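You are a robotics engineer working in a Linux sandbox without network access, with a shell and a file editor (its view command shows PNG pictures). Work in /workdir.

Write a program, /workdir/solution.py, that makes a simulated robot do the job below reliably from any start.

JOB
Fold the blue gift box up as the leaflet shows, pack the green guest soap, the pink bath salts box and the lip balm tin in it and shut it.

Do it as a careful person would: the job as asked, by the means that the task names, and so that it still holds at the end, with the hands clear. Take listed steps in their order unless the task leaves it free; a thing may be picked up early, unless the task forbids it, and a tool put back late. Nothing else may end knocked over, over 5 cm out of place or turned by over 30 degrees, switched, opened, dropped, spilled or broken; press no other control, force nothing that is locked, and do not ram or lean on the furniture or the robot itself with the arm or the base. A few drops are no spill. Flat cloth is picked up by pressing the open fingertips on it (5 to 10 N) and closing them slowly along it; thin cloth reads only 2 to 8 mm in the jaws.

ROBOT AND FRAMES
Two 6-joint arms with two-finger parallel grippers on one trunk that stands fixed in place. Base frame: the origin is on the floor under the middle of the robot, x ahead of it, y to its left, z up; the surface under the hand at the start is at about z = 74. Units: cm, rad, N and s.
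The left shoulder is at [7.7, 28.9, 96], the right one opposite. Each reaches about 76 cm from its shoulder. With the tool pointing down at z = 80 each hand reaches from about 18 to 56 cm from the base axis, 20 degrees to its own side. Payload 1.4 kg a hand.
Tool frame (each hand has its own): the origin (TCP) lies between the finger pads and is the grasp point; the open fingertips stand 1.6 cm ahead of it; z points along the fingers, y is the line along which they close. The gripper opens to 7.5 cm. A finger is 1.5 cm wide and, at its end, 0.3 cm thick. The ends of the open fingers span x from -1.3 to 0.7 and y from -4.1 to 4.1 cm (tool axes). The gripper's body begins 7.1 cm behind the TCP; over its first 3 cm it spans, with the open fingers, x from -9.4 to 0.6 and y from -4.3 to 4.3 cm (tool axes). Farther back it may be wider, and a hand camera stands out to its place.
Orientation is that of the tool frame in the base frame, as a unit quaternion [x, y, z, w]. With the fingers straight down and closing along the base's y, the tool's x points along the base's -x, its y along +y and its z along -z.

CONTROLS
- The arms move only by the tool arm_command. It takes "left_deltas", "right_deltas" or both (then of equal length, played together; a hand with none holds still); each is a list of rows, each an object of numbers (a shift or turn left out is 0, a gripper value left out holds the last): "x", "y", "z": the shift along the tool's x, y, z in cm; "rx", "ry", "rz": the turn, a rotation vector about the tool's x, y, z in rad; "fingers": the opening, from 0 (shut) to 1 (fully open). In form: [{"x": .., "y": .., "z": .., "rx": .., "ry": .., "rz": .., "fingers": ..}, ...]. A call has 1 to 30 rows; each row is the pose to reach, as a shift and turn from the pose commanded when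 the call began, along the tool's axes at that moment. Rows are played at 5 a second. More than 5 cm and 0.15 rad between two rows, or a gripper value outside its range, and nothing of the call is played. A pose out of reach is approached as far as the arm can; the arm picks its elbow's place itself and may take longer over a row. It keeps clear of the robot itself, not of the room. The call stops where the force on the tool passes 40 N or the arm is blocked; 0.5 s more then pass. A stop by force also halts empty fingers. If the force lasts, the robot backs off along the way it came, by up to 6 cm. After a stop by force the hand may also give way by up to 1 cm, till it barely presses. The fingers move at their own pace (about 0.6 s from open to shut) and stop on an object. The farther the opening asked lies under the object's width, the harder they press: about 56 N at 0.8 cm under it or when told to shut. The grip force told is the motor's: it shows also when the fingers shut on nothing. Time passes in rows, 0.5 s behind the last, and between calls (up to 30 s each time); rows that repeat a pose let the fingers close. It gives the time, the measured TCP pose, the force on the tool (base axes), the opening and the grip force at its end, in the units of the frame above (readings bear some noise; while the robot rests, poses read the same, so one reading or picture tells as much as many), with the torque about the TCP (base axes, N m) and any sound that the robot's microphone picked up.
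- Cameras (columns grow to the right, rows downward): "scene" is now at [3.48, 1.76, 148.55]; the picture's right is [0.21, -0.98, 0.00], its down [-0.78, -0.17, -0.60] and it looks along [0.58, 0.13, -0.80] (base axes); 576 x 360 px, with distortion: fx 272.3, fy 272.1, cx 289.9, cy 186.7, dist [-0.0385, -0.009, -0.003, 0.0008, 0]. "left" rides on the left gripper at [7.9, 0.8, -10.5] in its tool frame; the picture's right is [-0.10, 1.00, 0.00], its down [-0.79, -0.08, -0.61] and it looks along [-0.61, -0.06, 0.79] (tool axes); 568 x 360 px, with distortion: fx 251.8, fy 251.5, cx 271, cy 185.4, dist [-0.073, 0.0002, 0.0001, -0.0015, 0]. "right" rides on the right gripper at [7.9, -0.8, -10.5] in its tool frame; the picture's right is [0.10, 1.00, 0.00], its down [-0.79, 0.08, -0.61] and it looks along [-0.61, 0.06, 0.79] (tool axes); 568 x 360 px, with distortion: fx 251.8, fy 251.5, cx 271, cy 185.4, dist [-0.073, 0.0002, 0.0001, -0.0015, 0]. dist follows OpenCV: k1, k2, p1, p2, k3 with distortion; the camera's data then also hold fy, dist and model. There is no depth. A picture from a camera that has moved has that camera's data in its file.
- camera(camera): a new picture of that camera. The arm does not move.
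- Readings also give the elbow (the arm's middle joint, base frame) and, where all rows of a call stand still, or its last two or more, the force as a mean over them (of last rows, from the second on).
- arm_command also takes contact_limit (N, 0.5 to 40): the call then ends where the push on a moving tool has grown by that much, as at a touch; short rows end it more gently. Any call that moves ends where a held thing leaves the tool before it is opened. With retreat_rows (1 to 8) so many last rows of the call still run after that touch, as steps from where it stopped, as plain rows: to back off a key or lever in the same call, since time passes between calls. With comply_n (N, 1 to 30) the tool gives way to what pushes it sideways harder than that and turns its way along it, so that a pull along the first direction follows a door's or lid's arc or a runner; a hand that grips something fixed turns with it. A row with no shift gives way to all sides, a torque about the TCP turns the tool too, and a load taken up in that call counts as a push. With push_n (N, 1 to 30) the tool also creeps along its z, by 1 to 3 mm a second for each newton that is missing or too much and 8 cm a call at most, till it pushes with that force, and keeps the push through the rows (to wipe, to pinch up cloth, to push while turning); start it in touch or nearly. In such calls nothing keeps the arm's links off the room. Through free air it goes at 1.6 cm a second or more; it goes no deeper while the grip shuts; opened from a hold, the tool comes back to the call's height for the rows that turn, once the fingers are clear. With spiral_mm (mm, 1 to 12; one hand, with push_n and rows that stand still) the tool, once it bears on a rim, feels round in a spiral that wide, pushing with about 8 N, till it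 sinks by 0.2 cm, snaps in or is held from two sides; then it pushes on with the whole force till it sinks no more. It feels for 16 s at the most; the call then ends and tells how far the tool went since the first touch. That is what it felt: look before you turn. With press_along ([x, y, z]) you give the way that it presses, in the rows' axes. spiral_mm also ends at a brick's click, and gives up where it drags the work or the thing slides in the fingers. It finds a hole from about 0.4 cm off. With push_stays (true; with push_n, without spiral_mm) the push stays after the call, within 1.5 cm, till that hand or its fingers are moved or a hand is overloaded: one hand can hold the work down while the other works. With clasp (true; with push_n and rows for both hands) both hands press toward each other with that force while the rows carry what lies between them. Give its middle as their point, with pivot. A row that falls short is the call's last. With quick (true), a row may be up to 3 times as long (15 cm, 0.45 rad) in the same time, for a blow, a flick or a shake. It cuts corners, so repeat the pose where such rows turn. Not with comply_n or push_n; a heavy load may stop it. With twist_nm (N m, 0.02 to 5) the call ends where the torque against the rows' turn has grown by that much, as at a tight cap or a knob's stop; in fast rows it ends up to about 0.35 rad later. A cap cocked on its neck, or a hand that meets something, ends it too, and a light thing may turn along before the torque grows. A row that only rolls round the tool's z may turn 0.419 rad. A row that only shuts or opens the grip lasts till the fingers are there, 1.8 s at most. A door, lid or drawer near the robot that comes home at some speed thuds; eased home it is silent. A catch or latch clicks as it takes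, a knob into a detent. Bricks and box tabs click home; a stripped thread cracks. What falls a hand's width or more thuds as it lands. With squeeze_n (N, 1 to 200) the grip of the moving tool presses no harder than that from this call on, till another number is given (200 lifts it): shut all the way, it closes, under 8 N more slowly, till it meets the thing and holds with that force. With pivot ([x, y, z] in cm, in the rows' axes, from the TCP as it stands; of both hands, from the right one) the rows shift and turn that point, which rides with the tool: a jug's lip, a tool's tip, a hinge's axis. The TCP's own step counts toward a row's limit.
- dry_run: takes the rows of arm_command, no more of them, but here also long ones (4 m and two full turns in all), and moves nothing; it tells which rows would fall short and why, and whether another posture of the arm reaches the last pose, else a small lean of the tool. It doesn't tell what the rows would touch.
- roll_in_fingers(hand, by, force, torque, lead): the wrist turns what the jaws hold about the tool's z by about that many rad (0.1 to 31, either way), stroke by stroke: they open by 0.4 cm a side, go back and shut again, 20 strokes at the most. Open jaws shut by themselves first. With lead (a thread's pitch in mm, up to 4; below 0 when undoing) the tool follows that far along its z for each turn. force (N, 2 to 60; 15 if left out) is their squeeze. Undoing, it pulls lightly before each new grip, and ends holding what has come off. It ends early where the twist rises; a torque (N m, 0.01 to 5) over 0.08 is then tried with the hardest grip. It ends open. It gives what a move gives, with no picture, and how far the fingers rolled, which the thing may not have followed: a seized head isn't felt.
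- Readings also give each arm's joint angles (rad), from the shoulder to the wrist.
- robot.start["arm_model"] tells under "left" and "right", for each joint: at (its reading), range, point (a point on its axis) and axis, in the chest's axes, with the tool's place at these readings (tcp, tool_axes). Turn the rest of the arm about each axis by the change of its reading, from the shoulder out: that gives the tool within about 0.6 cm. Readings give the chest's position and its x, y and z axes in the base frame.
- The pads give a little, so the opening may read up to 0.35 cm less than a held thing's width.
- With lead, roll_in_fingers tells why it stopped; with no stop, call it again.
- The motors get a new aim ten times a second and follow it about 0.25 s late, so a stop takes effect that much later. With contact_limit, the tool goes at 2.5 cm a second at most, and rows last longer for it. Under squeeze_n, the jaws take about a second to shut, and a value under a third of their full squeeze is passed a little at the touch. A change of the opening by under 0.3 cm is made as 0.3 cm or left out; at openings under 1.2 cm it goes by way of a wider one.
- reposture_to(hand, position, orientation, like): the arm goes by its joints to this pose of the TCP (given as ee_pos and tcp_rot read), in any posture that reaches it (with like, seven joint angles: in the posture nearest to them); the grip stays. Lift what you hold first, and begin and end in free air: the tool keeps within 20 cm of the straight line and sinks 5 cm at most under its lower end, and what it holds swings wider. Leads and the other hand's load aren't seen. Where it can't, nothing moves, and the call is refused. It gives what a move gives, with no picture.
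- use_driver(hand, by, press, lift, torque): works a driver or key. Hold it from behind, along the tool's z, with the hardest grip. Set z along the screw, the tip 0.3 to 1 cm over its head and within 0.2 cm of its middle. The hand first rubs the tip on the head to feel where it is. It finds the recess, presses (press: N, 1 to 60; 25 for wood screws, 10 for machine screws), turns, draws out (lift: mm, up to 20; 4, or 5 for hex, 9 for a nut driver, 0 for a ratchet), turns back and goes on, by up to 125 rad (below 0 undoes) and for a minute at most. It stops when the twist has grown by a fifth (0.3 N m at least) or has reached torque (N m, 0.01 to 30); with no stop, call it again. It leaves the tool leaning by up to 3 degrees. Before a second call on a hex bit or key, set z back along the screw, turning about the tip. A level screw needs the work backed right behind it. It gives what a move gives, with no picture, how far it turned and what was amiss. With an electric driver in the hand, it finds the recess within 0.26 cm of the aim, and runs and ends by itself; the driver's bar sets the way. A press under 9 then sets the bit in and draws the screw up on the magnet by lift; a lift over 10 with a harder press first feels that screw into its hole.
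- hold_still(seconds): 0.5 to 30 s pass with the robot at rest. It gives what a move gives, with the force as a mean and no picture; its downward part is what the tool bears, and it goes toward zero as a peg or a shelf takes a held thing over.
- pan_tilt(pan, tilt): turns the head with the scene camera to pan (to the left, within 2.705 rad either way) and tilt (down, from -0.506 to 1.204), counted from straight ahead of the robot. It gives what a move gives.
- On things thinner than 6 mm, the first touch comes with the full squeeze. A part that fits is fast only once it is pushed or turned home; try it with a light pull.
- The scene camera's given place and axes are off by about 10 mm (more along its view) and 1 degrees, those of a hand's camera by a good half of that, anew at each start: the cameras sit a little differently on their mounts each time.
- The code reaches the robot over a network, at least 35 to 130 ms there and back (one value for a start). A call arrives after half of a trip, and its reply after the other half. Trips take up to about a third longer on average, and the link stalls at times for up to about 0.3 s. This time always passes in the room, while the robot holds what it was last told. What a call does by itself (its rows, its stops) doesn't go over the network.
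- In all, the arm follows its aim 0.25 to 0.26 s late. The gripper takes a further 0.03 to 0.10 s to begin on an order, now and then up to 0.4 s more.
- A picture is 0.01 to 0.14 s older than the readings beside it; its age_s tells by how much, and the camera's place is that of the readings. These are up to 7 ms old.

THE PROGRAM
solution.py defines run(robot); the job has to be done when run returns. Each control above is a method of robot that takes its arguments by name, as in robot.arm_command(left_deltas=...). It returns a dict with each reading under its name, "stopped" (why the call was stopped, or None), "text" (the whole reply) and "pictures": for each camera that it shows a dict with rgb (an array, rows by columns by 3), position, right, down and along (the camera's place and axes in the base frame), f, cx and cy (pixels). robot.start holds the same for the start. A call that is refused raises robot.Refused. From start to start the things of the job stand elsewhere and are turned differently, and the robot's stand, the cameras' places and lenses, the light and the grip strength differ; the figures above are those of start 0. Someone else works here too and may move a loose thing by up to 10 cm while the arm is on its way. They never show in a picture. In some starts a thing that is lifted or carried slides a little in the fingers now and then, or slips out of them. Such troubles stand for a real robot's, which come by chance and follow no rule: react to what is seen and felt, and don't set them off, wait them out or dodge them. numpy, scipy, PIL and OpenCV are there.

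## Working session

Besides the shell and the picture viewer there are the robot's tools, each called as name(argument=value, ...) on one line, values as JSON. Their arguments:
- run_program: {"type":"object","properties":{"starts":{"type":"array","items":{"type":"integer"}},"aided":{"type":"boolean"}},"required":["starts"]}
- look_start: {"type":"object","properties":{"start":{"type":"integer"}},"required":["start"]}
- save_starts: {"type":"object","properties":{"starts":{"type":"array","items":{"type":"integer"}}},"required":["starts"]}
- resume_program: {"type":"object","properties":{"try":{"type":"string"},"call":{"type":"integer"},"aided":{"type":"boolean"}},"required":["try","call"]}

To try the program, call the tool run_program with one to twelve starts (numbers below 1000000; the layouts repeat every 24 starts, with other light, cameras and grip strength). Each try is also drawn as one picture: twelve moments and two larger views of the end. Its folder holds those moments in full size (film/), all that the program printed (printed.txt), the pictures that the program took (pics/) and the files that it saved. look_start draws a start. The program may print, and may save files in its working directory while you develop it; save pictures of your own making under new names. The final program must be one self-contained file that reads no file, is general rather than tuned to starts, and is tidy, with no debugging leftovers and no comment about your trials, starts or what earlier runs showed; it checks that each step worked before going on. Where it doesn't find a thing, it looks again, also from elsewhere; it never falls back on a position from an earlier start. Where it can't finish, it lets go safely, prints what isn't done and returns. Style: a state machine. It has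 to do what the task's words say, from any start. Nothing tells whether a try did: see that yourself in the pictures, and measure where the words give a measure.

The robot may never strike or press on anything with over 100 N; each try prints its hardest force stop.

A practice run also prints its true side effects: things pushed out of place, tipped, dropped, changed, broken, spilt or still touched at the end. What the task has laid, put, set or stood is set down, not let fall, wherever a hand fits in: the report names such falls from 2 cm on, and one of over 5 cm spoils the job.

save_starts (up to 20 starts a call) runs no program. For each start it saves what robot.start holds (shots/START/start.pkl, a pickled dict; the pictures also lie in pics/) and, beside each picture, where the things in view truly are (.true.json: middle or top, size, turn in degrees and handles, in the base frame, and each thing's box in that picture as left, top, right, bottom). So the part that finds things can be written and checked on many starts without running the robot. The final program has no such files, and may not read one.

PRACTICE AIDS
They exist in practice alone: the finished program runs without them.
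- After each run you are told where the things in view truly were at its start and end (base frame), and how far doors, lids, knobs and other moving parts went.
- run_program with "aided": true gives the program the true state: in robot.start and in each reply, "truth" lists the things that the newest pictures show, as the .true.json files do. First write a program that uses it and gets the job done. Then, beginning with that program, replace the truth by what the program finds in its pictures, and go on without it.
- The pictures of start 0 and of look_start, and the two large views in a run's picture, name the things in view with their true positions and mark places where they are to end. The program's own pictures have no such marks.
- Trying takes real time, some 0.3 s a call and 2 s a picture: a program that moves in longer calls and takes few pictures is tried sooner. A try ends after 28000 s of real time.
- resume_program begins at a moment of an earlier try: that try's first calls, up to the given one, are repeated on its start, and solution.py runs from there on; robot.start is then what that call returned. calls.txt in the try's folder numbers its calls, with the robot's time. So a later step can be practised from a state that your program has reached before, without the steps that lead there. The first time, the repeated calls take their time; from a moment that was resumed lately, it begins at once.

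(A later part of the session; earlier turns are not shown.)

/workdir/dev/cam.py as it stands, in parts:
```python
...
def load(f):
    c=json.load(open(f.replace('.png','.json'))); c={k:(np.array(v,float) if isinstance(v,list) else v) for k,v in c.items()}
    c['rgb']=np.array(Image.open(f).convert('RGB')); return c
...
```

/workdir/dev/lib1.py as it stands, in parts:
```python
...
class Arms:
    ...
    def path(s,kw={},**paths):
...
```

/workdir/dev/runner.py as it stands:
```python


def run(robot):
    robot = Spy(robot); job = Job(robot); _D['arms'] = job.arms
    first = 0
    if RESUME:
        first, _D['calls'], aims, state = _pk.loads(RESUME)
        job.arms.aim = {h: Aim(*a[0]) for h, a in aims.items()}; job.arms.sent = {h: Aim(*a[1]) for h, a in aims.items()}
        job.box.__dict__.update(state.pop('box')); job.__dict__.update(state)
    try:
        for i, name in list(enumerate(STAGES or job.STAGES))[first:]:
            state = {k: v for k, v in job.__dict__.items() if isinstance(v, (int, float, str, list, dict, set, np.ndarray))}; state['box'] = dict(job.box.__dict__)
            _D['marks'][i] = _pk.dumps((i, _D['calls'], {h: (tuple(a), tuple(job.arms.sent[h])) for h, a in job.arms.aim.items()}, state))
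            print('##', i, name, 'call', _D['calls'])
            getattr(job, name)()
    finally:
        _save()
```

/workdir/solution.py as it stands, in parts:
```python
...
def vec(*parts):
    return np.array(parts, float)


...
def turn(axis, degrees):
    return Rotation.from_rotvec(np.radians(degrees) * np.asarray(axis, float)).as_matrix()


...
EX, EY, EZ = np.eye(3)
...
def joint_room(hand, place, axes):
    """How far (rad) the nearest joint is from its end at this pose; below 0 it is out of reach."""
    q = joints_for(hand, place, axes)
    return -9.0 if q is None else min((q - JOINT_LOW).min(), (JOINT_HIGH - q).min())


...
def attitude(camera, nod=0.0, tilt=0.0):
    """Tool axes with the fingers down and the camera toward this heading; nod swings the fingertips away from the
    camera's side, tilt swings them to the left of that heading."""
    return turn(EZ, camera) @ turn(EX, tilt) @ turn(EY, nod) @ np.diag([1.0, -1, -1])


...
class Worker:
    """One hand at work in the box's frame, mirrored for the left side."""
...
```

resume_program(try="046_start9", call=161, aided=true)

```text
start 9: the program ran to its end; ended at 450 s after 26 calls; force stops 0; side effects: gift box right side is still touched; gift box right inner is still touched; picture: runs/047_start9/film.png
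truly, at the start (base frame, cm): blue gift box middle [39.8, 12.2, 74.1], turned -88.0 degrees; green guest soap middle [39.4, -25.8, 75.4], turned 126.0 degrees; blue gift box inside top [40.2, 12.2, 74.3], turned -88.0 degrees; pink bath salts box middle [45.7, -21.2, 75.4], turned 126.0 degrees; lip balm tin middle [51.9, -16.6, 75.3], turned 126.0 degrees; blue gift box front wall middle [30.8, 11.8, 74.1], turned to 0.0 degrees (shut 90.0, open 0.0); blue gift box right inner wall middle [40.6, -7.7, 74.1], turned to 0.0 degrees (shut 90.0, open 0.0); wooden gift tray middle [45.7, -21.2, 74.5], turned 126.0 degrees; blue gift box right front ear middle [31.4, -0.3, 74.1], turned to -0.0 degrees (shut 90.0, open 0.0); blue gift box left front ear middle [30.4, 23.9, 74.1], turned to -0.0 degrees (shut 90.0, open 0.0); blue gift box right wall top middle [40.5, -4.3, 74.1], turned to 0.0 degrees (shut 90.0, open 0.0); blue gift box right outer wall middle [40.3, -0.8, 74.1], turned to -0.0 degrees (shut 90.0, open 0.0); blue gift box left outer wall middle [39.2, 25.2, 74.1], turned to -0.0 degrees (shut 90.0, open 0.0); blue gift box back wall middle [48.8, 12.6, 74.1], turned to -0.0 degrees (shut 90.0, open 0.0); blue gift box left wall top middle [39.1, 28.7, 74.1], turned to 0.0 degrees (shut 90.0, open 0.0); blue gift box right back ear middle [49.2, 0.5, 74.1], turned to 0.0 degrees (shut 90.0, open 0.0)
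truly, at the end (base frame, cm): blue gift box middle [39.3, 13.6, 74.1], turned -90.0 degrees; blue gift box inside top [39.7, 13.6, 74.3], turned -90.0 degrees; pink bath salts box middle [45.7, -21.2, 75.4], turned 126.0 degrees; lip balm tin middle [51.9, -16.6, 75.3], turned 126.0 degrees; blue gift box right outer wall middle [39.3, 3.7, 77.3], turned to 90.3 degrees (shut 90.0, open 0.0); blue gift box right wall top middle [39.3, 4.1, 80.5], turned to 88.4 degrees (shut 90.0, open 0.0); blue gift box right front ear middle [35.9, 4.1, 77.2], turned to 89.8 degrees (shut 90.0, open 0.0); blue gift box left lid wing middle [45.6, 24.6, 86.3], turned to -0.1 degrees (shut 90.0, open 0.0); blue gift box left wall top middle [39.3, 23.1, 80.5], turned to 84.0 degrees (shut 90.0, open 0.0); blue gift box right lid wing middle [45.5, 2.5, 86.3], turned to -0.5 degrees (shut 90.0, open 0.0); blue gift box back wall middle [45.3, 13.6, 77.3], turned to 88.7 degrees (shut 90.0, open 0.0); blue gift box left inner wall middle [39.3, 22.7, 77.4], turned to 95.3 degrees (shut 90.0, open 0.0); blue gift box left outer wall middle [39.3, 23.4, 77.3], turned to 89.6 degrees (shut 90.0, open 0.0); blue gift box left front ear middle [36.0, 23.1, 77.2], turned to 89.5 degrees (shut 90.0, open 0.0); blue gift box lid middle [45.5, 13.6, 86.2], turned to -0.6 degrees (shut 90.0, open 0.0); blue gift box front wall middle [33.3, 13.6, 77.3], turned to 88.7 degrees (shut 90.0, open 0.0)
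truly, parts that move: blue gift box front wall turns from 90 (shut) to 0 (open) degrees: 0 at the start, 0 to 88.7 on the way, 88.7 at the end; blue gift box right inner wall turns from 90 (shut) to 0 (open) degrees: 0 at the start, -1.4 to 107.8 on the way, 92 at the end; blue gift box right front ear turns from 90 (shut) to 0 (open) degrees: -0 at the start, -0 to 97.5 on the way, 89.8 at the end; blue gift box left front ear turns from 90 (shut) to 0 (open) degrees: -0 at the start, -0 to 93.2 on the way, 89.5 at the end; blue gift box right wall top turns from 90 (shut) to 0 (open) degrees: 0 at the start, 0 to 96.7 on the way, 88.4 at the end; blue gift box right outer wall turns from 90 (shut) to 0 (open) degrees: -0 at the start, -0 to 90.4 on the way, 90.3 at the end; blue gift box left outer wall turns from 90 (shut) to 0 (open) degrees: -0 at the start, -0.3 to 90.4 on the way, 89.6 at the end; blue gift box back wall turns from 90 (shut) to 0 (open) degrees: -0 at the start, -0 to 88.7 on the way, 88.7 at the end
## 10 roll_left call 161
164 hook pinched 0.22 Lin=6 Rin=93 Rout=90 Rtop=87 Rbe=90 Ltop=91 Rfe=90 Lfe=84 Lbe=91 [(39.3, 13.7, -90.0, 0)]
165 outer up [ 2.3  -0.28  8.  ] Lin=1 Ltop=73 Lout=44 
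167 outer Lin=4 back=88 Ltop=79 
172 swept 91.63 4.93 Lout=90 Lfe=90 [(39.3, 13.6, -90.0, 0)]
173 creased Lout=50 Lfe=85 
175 entered [14.31 -0.62  2.24] Ltop=105 Lout=55 Lfe=93 
176 wall 60 [11.25 -0.73  4.48] Ltop=96 Lout=68 Lfe=87 Lbe=94 
177 wall 75 [10.05 -0.84  4.83] Lout=84 
178 wall 90 [ 9.47 -0.92  4.83] Lout=90 Lfe=90 
180 press 23 5.5 [ 9.52 -0.94  4.27] 5.54  
181 press 12 4.9 [ 9.58 -0.98  3.56] 4.86 Ltop=99 Lin=15 front=88 
182 press 0 4 [ 9.74 -0.86  2.64] 3.82 Lin=41 
183 press 0 3 [ 9.7  -0.63  1.11] 2.99 Lin=60 Lbe=90 
184 pinch 0.86 [ 9.97 -0.55  1.34] Lin=108 Ltop=72 
185   !! heard click, click
186 rolled Ltop=84 Lin=95
```

```bash
cd /workdir; ls pics | head -30; python3 - <<'E'
from PIL import Image
import glob
f=sorted(glob.glob('/workdir/runs/047_start9/film/*'))
print(f[-3:]); im=Image.open('/workdir/runs/047_start9/film.png'); im.crop((0,600,1280,1000)).save('/tmp/m.png')
E
cat > /tmp/a.py <<'E'
import pickle
L,_=pickle.load(open('/workdir/runs/047_start9/log.pkl','rb'))
seen={}
for n,name,aim,r in L:
    for t in r.get('truth',[]): seen[t['name']]=t
for k in seen:
    if 'lid' in k or 'tuck' in k or 'inside' in k or k=='blue gift box': print({a:b for a,b in seen[k].items() if a!='box'})
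E
python3 /tmp/a.py
```

```text
['/workdir/runs/047_start9/film/09_450s.png', '/workdir/runs/047_start9/film/10_450s.png', '/workdir/runs/047_start9/film/11_450s.png']
{'name': 'blue gift box', 'centre': [39.3, 13.6, 74.1], 'size': [19.6, 11.8, 0.3], 'yaw': -90.0, 'tilt': 0, 'foot_top_z': [74.0, 74.3]}
{'name': 'blue gift box inside', 'top': [39.7, 13.6, 74.3], 'size': [15.2, 9.1], 'yaw': -90.0}
{'name': 'blue gift box left lid wing', 'centre': [45.6, 24.6, 86.3], 'handles': [[45.6, 26.9, 87.5]], 'moves': 'turns', 'axis': [0.03, 0.0, 1.0], 'pivot': [45.5, 22.3, 86.0], 'now': -0.1, 'shut_open': [90.0, 0.0]}
{'name': 'blue gift box right lid wing', 'centre': [45.5, 2.5, 86.3], 'handles': [[45.6, 0.3, 87.5]], 'moves': 'turns', 'axis': [-0.03, 0.0, -1.0], 'pivot': [45.5, 4.9, 86.0], 'now': -0.5, 'shut_open': [90.0, 0.0]}
```

View /tmp/m.png

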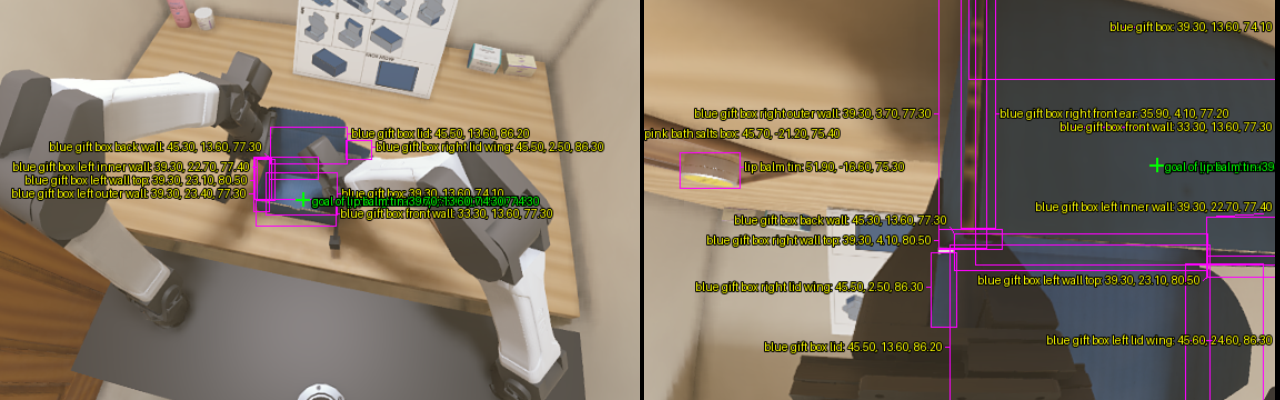

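```bash
cd /workdir; cat > /tmp/a.py <<'E'
import sys; sys.path.insert(0,'/workdir')
import numpy as np, solution as S
from solution import turn,EX,EZ,vec,attitude
tcp=vec(0,0,0)
for org in((39,13.6),(42,10),(36,8)):
  class B: origin=np.array([*org,74.]); axes=S.turn(S.EZ,-90)
  print(org)
  for hand,side in(('right',1),('left',-1)):
    w=S.Worker(None,B,hand,side)
    def rep(A):
        m=min(S.joint_room(hand,*a[:2]) for a in A)
        xs=min(min((a.place+a.axes@p)[0] for p in(vec(10,0,-13),vec(-4.4,0,-17),vec(-9.4,0,-9))) for a in A)
        return f'{m:5.2f}/{xs:2.0f}'
    for cam in(0,180):
        s=f'tuck {hand} cam{cam}: '
        for nod in(0,15,30,45,60,75):
            n=nod if cam==0 else -nod
            s+=f' n{nod} '+rep([w.aim(vec(0,6.2,17.9)+turn(EX,t)@vec(5.5,0,3.5),turn(EX,t)@attitude(cam,n),tip=tcp) for t in range(0,111,10)])
        print(s)
    print('wing A',hand,*[f'n{n} '+rep([w.aim(vec(8.68,6.1,13.5)+turn(EZ,-t)@vec(4,0,0),attitude(-t,n),tip=tcp) for t in range(0,111,10)]) for n in(35,45,55,65)])
    print('wing B',hand,*[f'n{n} '+rep([w.aim(vec(x,5.5,13.5),attitude(0,n),tip=tcp) for x in (7,14)]) for n in(45,55,65,75)])
E
python3 /tmp/a.py
```

```text
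(39, 13.6)
tuck right cam0:  n0 -9.00/25 n15 -9.00/24 n30 -9.00/25 n45 -0.35/27 n60 -0.29/29 n75 -0.16/30
tuck right cam180:  n0 -9.00/25 n15 -0.52/26 n30 -0.44/25 n45 -0.32/25 n60 -0.34/27 n75 -0.63/29
wing A right n35  0.52/25 n45  0.64/25 n55  0.61/25 n65  0.43/25
wing B right n45  0.87/44 n55  0.71/44 n65  0.55/44 n75  0.41/44
tuck left cam0:  n0 -1.02/25 n15 -1.08/24 n30 -1.11/25 n45 -1.07/27 n60 -0.98/29 n75 -1.10/30
tuck left cam180:  n0 -1.17/25 n15 -1.09/26 n30 -0.96/25 n45 -0.81/25 n60 -0.71/27 n75 -0.88/29
wing A left n35  0.42/25 n45  0.31/25 n55  0.17/25 n65 -0.03/25
wing B left n45  0.26/44 n55  0.11/44 n65 -0.10/44 n75 -0.41/44
(42, 10)
tuck right cam0:  n0 -9.00/28 n15 -9.00/27 n30 -9.00/28 n45 -0.37/30 n60 -0.31/32 n75 -0.17/33
tuck right cam180:  n0 -9.00/28 n15 -0.52/29 n30 -0.44/28 n45 -0.31/28 n60 -0.22/30 n75 -0.52/32
wing A right n35  0.62/28 n45  0.78/28 n55  0.64/28 n65  0.47/28
wing B right n45  0.83/48 n55  0.66/48 n65  0.49/48 n75  0.33/48
tuck left cam0:  n0 -0.82/28 n15 -0.87/27 n30 -0.89/28 n45 -0.85/30 n60 -0.75/32 n75 -0.65/33
tuck left cam180:  n0 -0.97/28 n15 -0.90/29 n30 -0.79/28 n45 -0.64/28 n60 -0.49/30 n75 -0.39/32
wing A left n35  0.48/28 n45  0.44/28 n55  0.33/28 n65  0.17/28
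wing B left n45  0.40/47 n55  0.28/47 n65  0.10/47 n75 -0.21/48
(36, 8)
tuck right cam0:  n0 -9.00/22 n15 -0.60/21 n30 -0.60/22 n45 -0.59/24 n60 -0.53/26 n75 -0.38/27
tuck right cam180:  n0 -0.86/22 n15 -0.76/23 n30 -0.67/22 n45 -0.54/22 n60 -0.35/24 n75 -0.53/26
wing A right n35  0.72/22 n45  0.79/22 n55  0.61/22 n65  0.43/22
wing B right n45  0.83/42 n55  0.66/42 n65  0.49/42 n75  0.33/42
tuck left cam0:  n0 -1.03/22 n15 -1.07/21 n30 -1.12/22 n45 -1.10/24 n60 -0.99/26 n75 -0.82/27
tuck left cam180:  n0 -1.23/22 n15 -1.18/23 n30 -1.06/22 n45 -0.87/22 n60 -0.68/24 n75 -0.51/26
wing A left n35  0.60/22 n45  0.51/22 n55  0.37/22 n65  0.21/22
wing B left n45  0.46/41 n55  0.34/41 n65  0.15/41 n75 -0.16/42
```

```bash
cd /workdir; cat > /tmp/a.py <<'E'
import sys; sys.path.insert(0,'/workdir')
import numpy as np, solution as S
from solution import turn,EX,EZ,vec,attitude
tcp=vec(0,0,0)
for org in((39,13.6),(42,10),(36,8)):
  class B: origin=np.array([*org,74.]); axes=S.turn(S.EZ,-90)
  print(org)
  for hand,side in(('right',1),('left',-1)):
    w=S.Worker(None,B,hand,side)
    for cam,nod,x in((0,0,0),(0,20,3),(0,40,5),(0,60,6),(180,0,0),(180,-30,4),(180,-60,6)):
        s=f'tuck {hand} cam{cam} nod{nod}: '
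        for lam,t in((0,0),(-20,20),(-35,40),(-45,55),(-45,65),(-35,75),(-55,55),(-60,50)):
            c=vec(0,5.9,6.44)+turn(EX,lam)@vec(0,0,11.49)
            s+=f' {S.joint_room(hand,*w.aim(c+turn(EX,t)@vec(x,0,3.5),turn(EX,t)@attitude(cam,nod),tip=tcp)[:2]):5.2f}'
        print(s)
E
python3 /tmp/a.py
```

```text
(39, 13.6)
tuck right cam0 nod0:  -9.00 -9.00 -9.00 -0.01  0.45  0.52 -9.00 -9.00
tuck right cam0 nod20:  -9.00 -9.00  0.71  1.01  0.89  0.76  0.98  0.87
tuck right cam0 nod40:   0.38  0.80  1.05  0.90  0.80  0.58  0.90  0.94
tuck right cam0 nod60:   0.72  0.87  0.99  0.86  0.63  0.42  0.84  0.92
tuck right cam180 nod0:  -9.00 -9.00 -0.26 -0.15 -0.03  0.12 -0.13 -0.16
tuck right cam180 nod-30:  -0.20 -0.12 -0.00  0.12  0.21  0.31  0.13  0.09
tuck right cam180 nod-60:  -0.34 -0.16  0.02  0.16  0.25  0.34  0.16  0.12
tuck left cam0 nod0:   0.07  0.60  0.94  0.86  0.78  0.56  0.85  0.87
tuck left cam0 nod20:   0.28  0.80  0.76  0.70  0.57  0.34  0.69  0.71
tuck left cam0 nod40:   0.35  0.62  0.60  0.58  0.53  0.29  0.57  0.58
tuck left cam0 nod60:   0.29  0.40  0.41  0.42  0.44  0.39  0.43  0.42
tuck left cam180 nod0:   0.17  0.18  0.21  0.27  0.31  0.37  0.28  0.26
tuck left cam180 nod-30:   0.39  0.48  0.48  0.48  0.48  0.35  0.48  0.48
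tuck left cam180 nod-60:   0.34  0.46  0.40  0.37  0.35  0.33  0.38  0.39
(42, 10)
tuck right cam0 nod0:  -9.00 -9.00 -9.00  0.33  0.63  0.59  0.26 -9.00
tuck right cam0 nod20:  -9.00 -0.16  0.77  0.95  0.84  0.72  0.94  0.93
tuck right cam0 nod40:   0.28  0.77  0.98  0.86  0.76  0.56  0.85  0.89
tuck right cam0 nod60:   0.66  0.79  0.90  0.84  0.66  0.44  0.83  0.87
tuck right cam180 nod0:  -9.00 -9.00 -0.17 -0.06  0.05  0.18 -0.04 -0.07
tuck right cam180 nod-30:  -0.09 -0.03  0.07  0.17  0.25  0.34  0.18  0.15
tuck right cam180 nod-60:  -0.20 -0.06  0.09  0.20  0.28  0.36  0.21  0.17
tuck left cam0 nod0:  -9.00  0.48  0.97  0.88  0.80  0.68  0.87  0.89
tuck left cam0 nod20:   0.19  0.75  0.80  0.73  0.68  0.44  0.73  0.74
tuck left cam0 nod40:   0.35  0.71  0.68  0.63  0.60  0.35  0.63  0.64
tuck left cam0 nod60:   0.41  0.51  0.52  0.53  0.53  0.40  0.53  0.52
tuck left cam180 nod0:   0.05  0.13  0.16  0.23  0.28  0.35  0.24  0.22
tuck left cam180 nod-30:   0.38  0.39  0.40  0.42  0.44  0.41  0.42  0.42
tuck left cam180 nod-60:   0.45  0.47  0.45  0.44  0.43  0.43  0.44  0.45
(36, 8)
tuck right cam0 nod0:  -9.00 -9.00  0.41  0.78  0.65  0.52  0.78  0.65
tuck right cam0 nod20:   0.07  0.68  1.12  0.99  0.88  0.69  0.98  1.01
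tuck right cam0 nod40:   0.70  1.11  1.02  0.88  0.71  0.42  0.87  0.91
tuck right cam0 nod60:   0.68  0.81  0.93  0.75  0.51  0.28  0.72  0.83
tuck right cam180 nod0:  -9.00 -0.28 -0.23 -0.12 -0.02  0.13 -0.10 -0.13
tuck right cam180 nod-30:  -0.12 -0.06  0.04  0.15  0.23  0.32  0.16  0.13
tuck right cam180 nod-60:  -0.22 -0.07  0.08  0.20  0.28  0.35  0.20  0.17
tuck left cam0 nod0:   0.05  0.55  1.09  0.93  0.83  0.68  0.95  1.00
tuck left cam0 nod20:   0.36  0.84  0.89  0.70  0.57  0.36  0.73  0.82
tuck left cam0 nod40:   0.53  0.81  0.75  0.58  0.46  0.22  0.61  0.70
tuck left cam0 nod60:   0.50  0.53  0.57  0.59  0.52  0.21  0.59  0.58
tuck left cam180 nod0:   0.03  0.02  0.06  0.14  0.21  0.29  0.15  0.13
tuck left cam180 nod-30:   0.30  0.31  0.34  0.37  0.40  0.26  0.38  0.37
tuck left cam180 nod-60:   0.49  0.48  0.48  0.48  0.47  0.39  0.48  0.48
```

```bash
cd /workdir && ls && ls src dev && wc -l src/*.py && cat b.py
```

```text
b.py
chk.sh
dev
m.py
mont.py
p.sh
pics
runs
shots
solution.py
src
start0
tab.py
dev:
cam.py
fake.py
fitk.py
geo.py
kin.py
lib0.py
lib1.py
near.py
runner.py
shim.py
tr.py

src:
a_head.py
b_arm.py
c_fold.py
x_exp.py
   39 src/a_head.py
  142 src/b_arm.py
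  112 src/c_fold.py
  213 src/x_exp.py
  506 total
#!/usr/bin/env python3
# build: b.py [run stage_index] [stages=a,b,c]
import sys,glob,pickle
a=[x for x in sys.argv[1:] if '=' not in x]; kw=dict(x.split('=') for x in sys.argv[1:] if '=' in x)
res=None
if a:
    run=sorted(glob.glob(f'/workdir/runs/{int(a[0]):03d}_*'))[0]; res=pickle.load(open(run+'/log.pkl','rb'))[1][int(a[1])]
    print('resume',run.split('/')[-1],'call',pickle.loads(res)[1])
fs=sorted(glob.glob('/workdir/src/*.py'))
s=''.join(open(f).read() for f in fs)+open('/workdir/dev/shim.py').read()+f"RESUME={res!r}\nSTAGES={kw['stages'].split(',') if 'stages' in kw else None!r}\n"+open('/workdir/dev/runner.py').read()
open('/workdir/solution.py','w').write(s)
```

```bash
cd /workdir && cat src/a_head.py src/b_arm.py
```

```text
"""Fold the blue gift box, pack the three gifts in it and shut it.

Box frame: X to the right, Y toward the lid, z up from the table, origin in the middle of the box's floor.
Work on a side is written for the right side and mirrored for the left one (side = +1 or -1).
"""
from collections import namedtuple

import cv2
import numpy as np
from scipy.optimize import least_squares
from scipy.spatial.transform import Rotation

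TABLE = 74.0
HAND = {1: 'right', -1: 'left'}
FULL_GAP = 7.5


class Failed(Exception):
    """A step did not work."""


def vec(*parts):
    return np.array(parts, float)


def unit(degrees):
    return vec(np.cos(np.radians(degrees)), np.sin(np.radians(degrees)))


def turn(axis, degrees):
    return Rotation.from_rotvec(np.radians(degrees) * np.asarray(axis, float)).as_matrix()


def wrap(degrees):
    return (degrees + 180) % 360 - 180


EX, EY, EZ = np.eye(3)

# ---------------------------------------------------------------- arms

JOINT_LOW = vec(-2.583, -1.536, 0.45, -1.536, 0.035, -2.059)
JOINT_HIGH = vec(3.019, 2.059, 3.054, 1.536, 3.107, 2.059)
JOINT_STIFFNESS = vec(80, 80, 80, 10, 10, 10)
JOINT_DRAG = vec(3, 7, 5, 4, 4, 4) / 1000  # rad that friction keeps a joint behind its command
UPPER_ARM, FOREARM, FOREARM_RISE, WRIST, HAND_LENGTH, HAND_OFFSET = 26.4, 24.5, 6.0, 7.4, 16.63, 4.4


def joints_for(hand, place, axes):
    """Joint angles that put the TCP at this pose, or None if it is too far."""
    s = 1 if hand == 'left' else -1
    wrist = place - HAND_LENGTH * axes[:, 2] - HAND_OFFSET * axes[:, 0] - vec(6, 30 * s, 96)
    swing = np.arctan2(wrist[1], wrist[0])
    local = turn(EZ, -np.degrees(swing)) @ axes
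    yaw, pitch = np.arcsin(np.clip(local[1, 2], -1, 1)), np.arctan2(-local[2, 2], local[0, 2])
    out, up = np.hypot(*wrist[:2]) - 2 - WRIST * np.cos(pitch), wrist[2] + WRIST * np.sin(pitch)
    span, lower = np.hypot(out, up), np.hypot(FOREARM, FOREARM_RISE)
    if span > UPPER_ARM + lower:
        return None
    first = np.arctan2(up, out) + np.arccos(min(1, (UPPER_ARM ** 2 + span ** 2 - lower ** 2) / (2 * UPPER_ARM * span)))
    second = np.arctan2(up - UPPER_ARM * np.sin(first), out - UPPER_ARM * np.cos(first))
    second -= np.arctan2(FOREARM_RISE, FOREARM)
    rest = (turn(EY, np.degrees(pitch)) @ turn(EZ, np.degrees(yaw))).T @ local
    roll = np.arctan2(rest[2, 1], rest[1, 1])
    return vec(-s * swing, np.pi / 2 - first, first - second, pitch + second, np.pi / 2 + s * yaw, -s * roll)


def arm_shape(hand, q):
    """The TCP's place and axes at these joint angles, and each joint's place and axis."""
    s = 1 if hand == 'left' else -1
    plane, root = turn(EZ, np.degrees(-s * q[0])), vec(6, 30 * s, 96)
    first, second = np.pi / 2 - q[1], np.pi / 2 - q[1] - q[2]
    pitch = q[3] - second

    def along(slope):
        return plane @ vec(np.cos(slope), 0, np.sin(slope))

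    shoulder = root + 2 * along(0)
    elbow = shoulder + UPPER_ARM * along(first)
    knuckle = elbow + FOREARM * along(second) + FOREARM_RISE * along(second + np.pi / 2)
    wrist = knuckle + WRIST * along(-pitch)
    pitched = plane @ turn(EY, np.degrees(pitch))
    yawed = pitched @ turn(EZ, np.degrees(s * (q[4] - np.pi / 2)))
    axes = yawed @ turn(EX, np.degrees(-s * q[5])) @ turn(EY, 90)
    place = wrist + HAND_LENGTH * axes[:, 2] + HAND_OFFSET * axes[:, 0]
    spins = [-s * EZ, plane[:, 1], plane[:, 1], plane[:, 1], s * pitched[:, 2], -s * yawed[:, 0]]
    return place, axes, np.array([root, shoulder, elbow, knuckle, wrist, wrist]), np.array(spins)


def joint_room(hand, place, axes):
    """How far (rad) the nearest joint is from its end at this pose; below 0 it is out of reach."""
    q = joints_for(hand, place, axes)
    return -9.0 if q is None else min((q - JOINT_LOW).min(), (JOINT_HIGH - q).min())


def under_load(hand, place, axes, force, at):
    """The pose to command so that the soft arm rests at this pose while its point `at` pushes with `force`."""
    q = joints_for(hand, place, axes)
    if q is None or not np.any(force):
        return place, axes
    _, _, points, spins = arm_shape(hand, q)
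    torque = np.cross(spins, (at - points) / 100) @ force
    return arm_shape(hand, q + torque / JOINT_STIFFNESS)[:2]


Aim = namedtuple('Aim', 'place axes gap')


class Arms:
    """Moves both arms by poses in the base frame and keeps track of what was last commanded."""

    def __init__(self, robot):
        self.robot, self.last = robot, robot.start
        self.aim = {hand: Aim(*self.pose(hand), self.gap(hand)) for hand in HAND.values()}
        self.sent = dict(self.aim)
        self.lead = {hand: np.zeros(6) for hand in HAND.values()}

    def pose(self, hand):
        return np.array(self.last[hand + '_ee_pos'], float), Rotation.from_quat(self.last[hand + '_tcp_rot']).as_matrix()

    def gap(self, hand):
        return float(self.last[hand + '_finger_gap'])

    def force(self, hand):
        return np.array(self.last[hand + '_wrist_force'], float)

    def steps(self, hand, aims, step):
        """The aims with so many poses between them that no row is longer than step."""
        rows, before = [], self.aim[hand]
        for aim in aims:
            spin = Rotation.from_matrix(before.axes.T @ aim.axes).as_rotvec()
            count = int(max(np.linalg.norm(aim.place - before.place) / min(3.3, step), np.linalg.norm(spin) / min(.09, step / 12))) + 1
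            for part in np.arange(1, count + 1) / count:
                rows.append(Aim(before.place + part * (aim.place - before.place),
                                before.axes @ Rotation.from_rotvec(part * spin).as_matrix(),
                                before.gap + part * (aim.gap - before.gap)))
            before = aim
        return rows

    def move(self, paths, step=4.0, **options):
        """Plays {hand: [aims]}; tells whether the moves ran to their end."""
        rows = {hand: self.steps(hand, aims, step) for hand, aims in paths.items()}
        count = max(map(len, rows.values()))
        for first in range(0, count, 30):
            deltas = {}
            for hand, aims in rows.items():
                part = [self.ahead(hand, aims[min(i, len(aims) - 1)]) for i in range(first, min(count, first + 30))]
                deltas[hand + '_deltas'] = [self.row(self.sent[hand], aim) for aim in part]
                self.sent[hand] = part[-1]
            self.last = self.robot.arm_command(**deltas, **options)
            short = [hand for hand in HAND.values()
                     if self.last['stopped'] or any(key.startswith(hand + ' hand out of reach') for key in self.last)]
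            for hand in short:
                self.aim[hand] = self.sent[hand] = Aim(*self.pose(hand), self.aim[hand].gap)
            if short:
                return False
        return True

    def ahead(self, hand, aim):
        """Takes the aim as the next one and gives the pose to send: each joint a little ahead, against its friction."""
        before, q = joints_for(hand, *self.aim[hand][:2]), joints_for(hand, *aim[:2])
        self.aim[hand] = aim
        if before is None or q is None:
            return aim
        self.lead[hand] = np.clip(self.lead[hand] + 1.5 * (q - before), -JOINT_DRAG, JOINT_DRAG)
        return Aim(*arm_shape(hand, q + self.lead[hand])[:2], aim.gap)

    @staticmethod
    def row(start, aim):
        shift = start.axes.T @ (aim.place - start.place)
        spin = Rotation.from_matrix(start.axes.T @ aim.axes).as_rotvec()
        values = (*shift, *spin, np.clip(aim.gap / FULL_GAP, 0, 1))
        return dict(zip(('x', 'y', 'z', 'rx', 'ry', 'rz', 'fingers'), map(float, values)))


def attitude(camera, nod=0.0, tilt=0.0):
    """Tool axes with the fingers down and the camera toward this heading; nod swings the fingertips away from the
    camera's side, tilt swings them to the left of that heading."""
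    return turn(EZ, camera) @ turn(EX, tilt) @ turn(EY, nod) @ np.diag([1.0, -1, -1])
```

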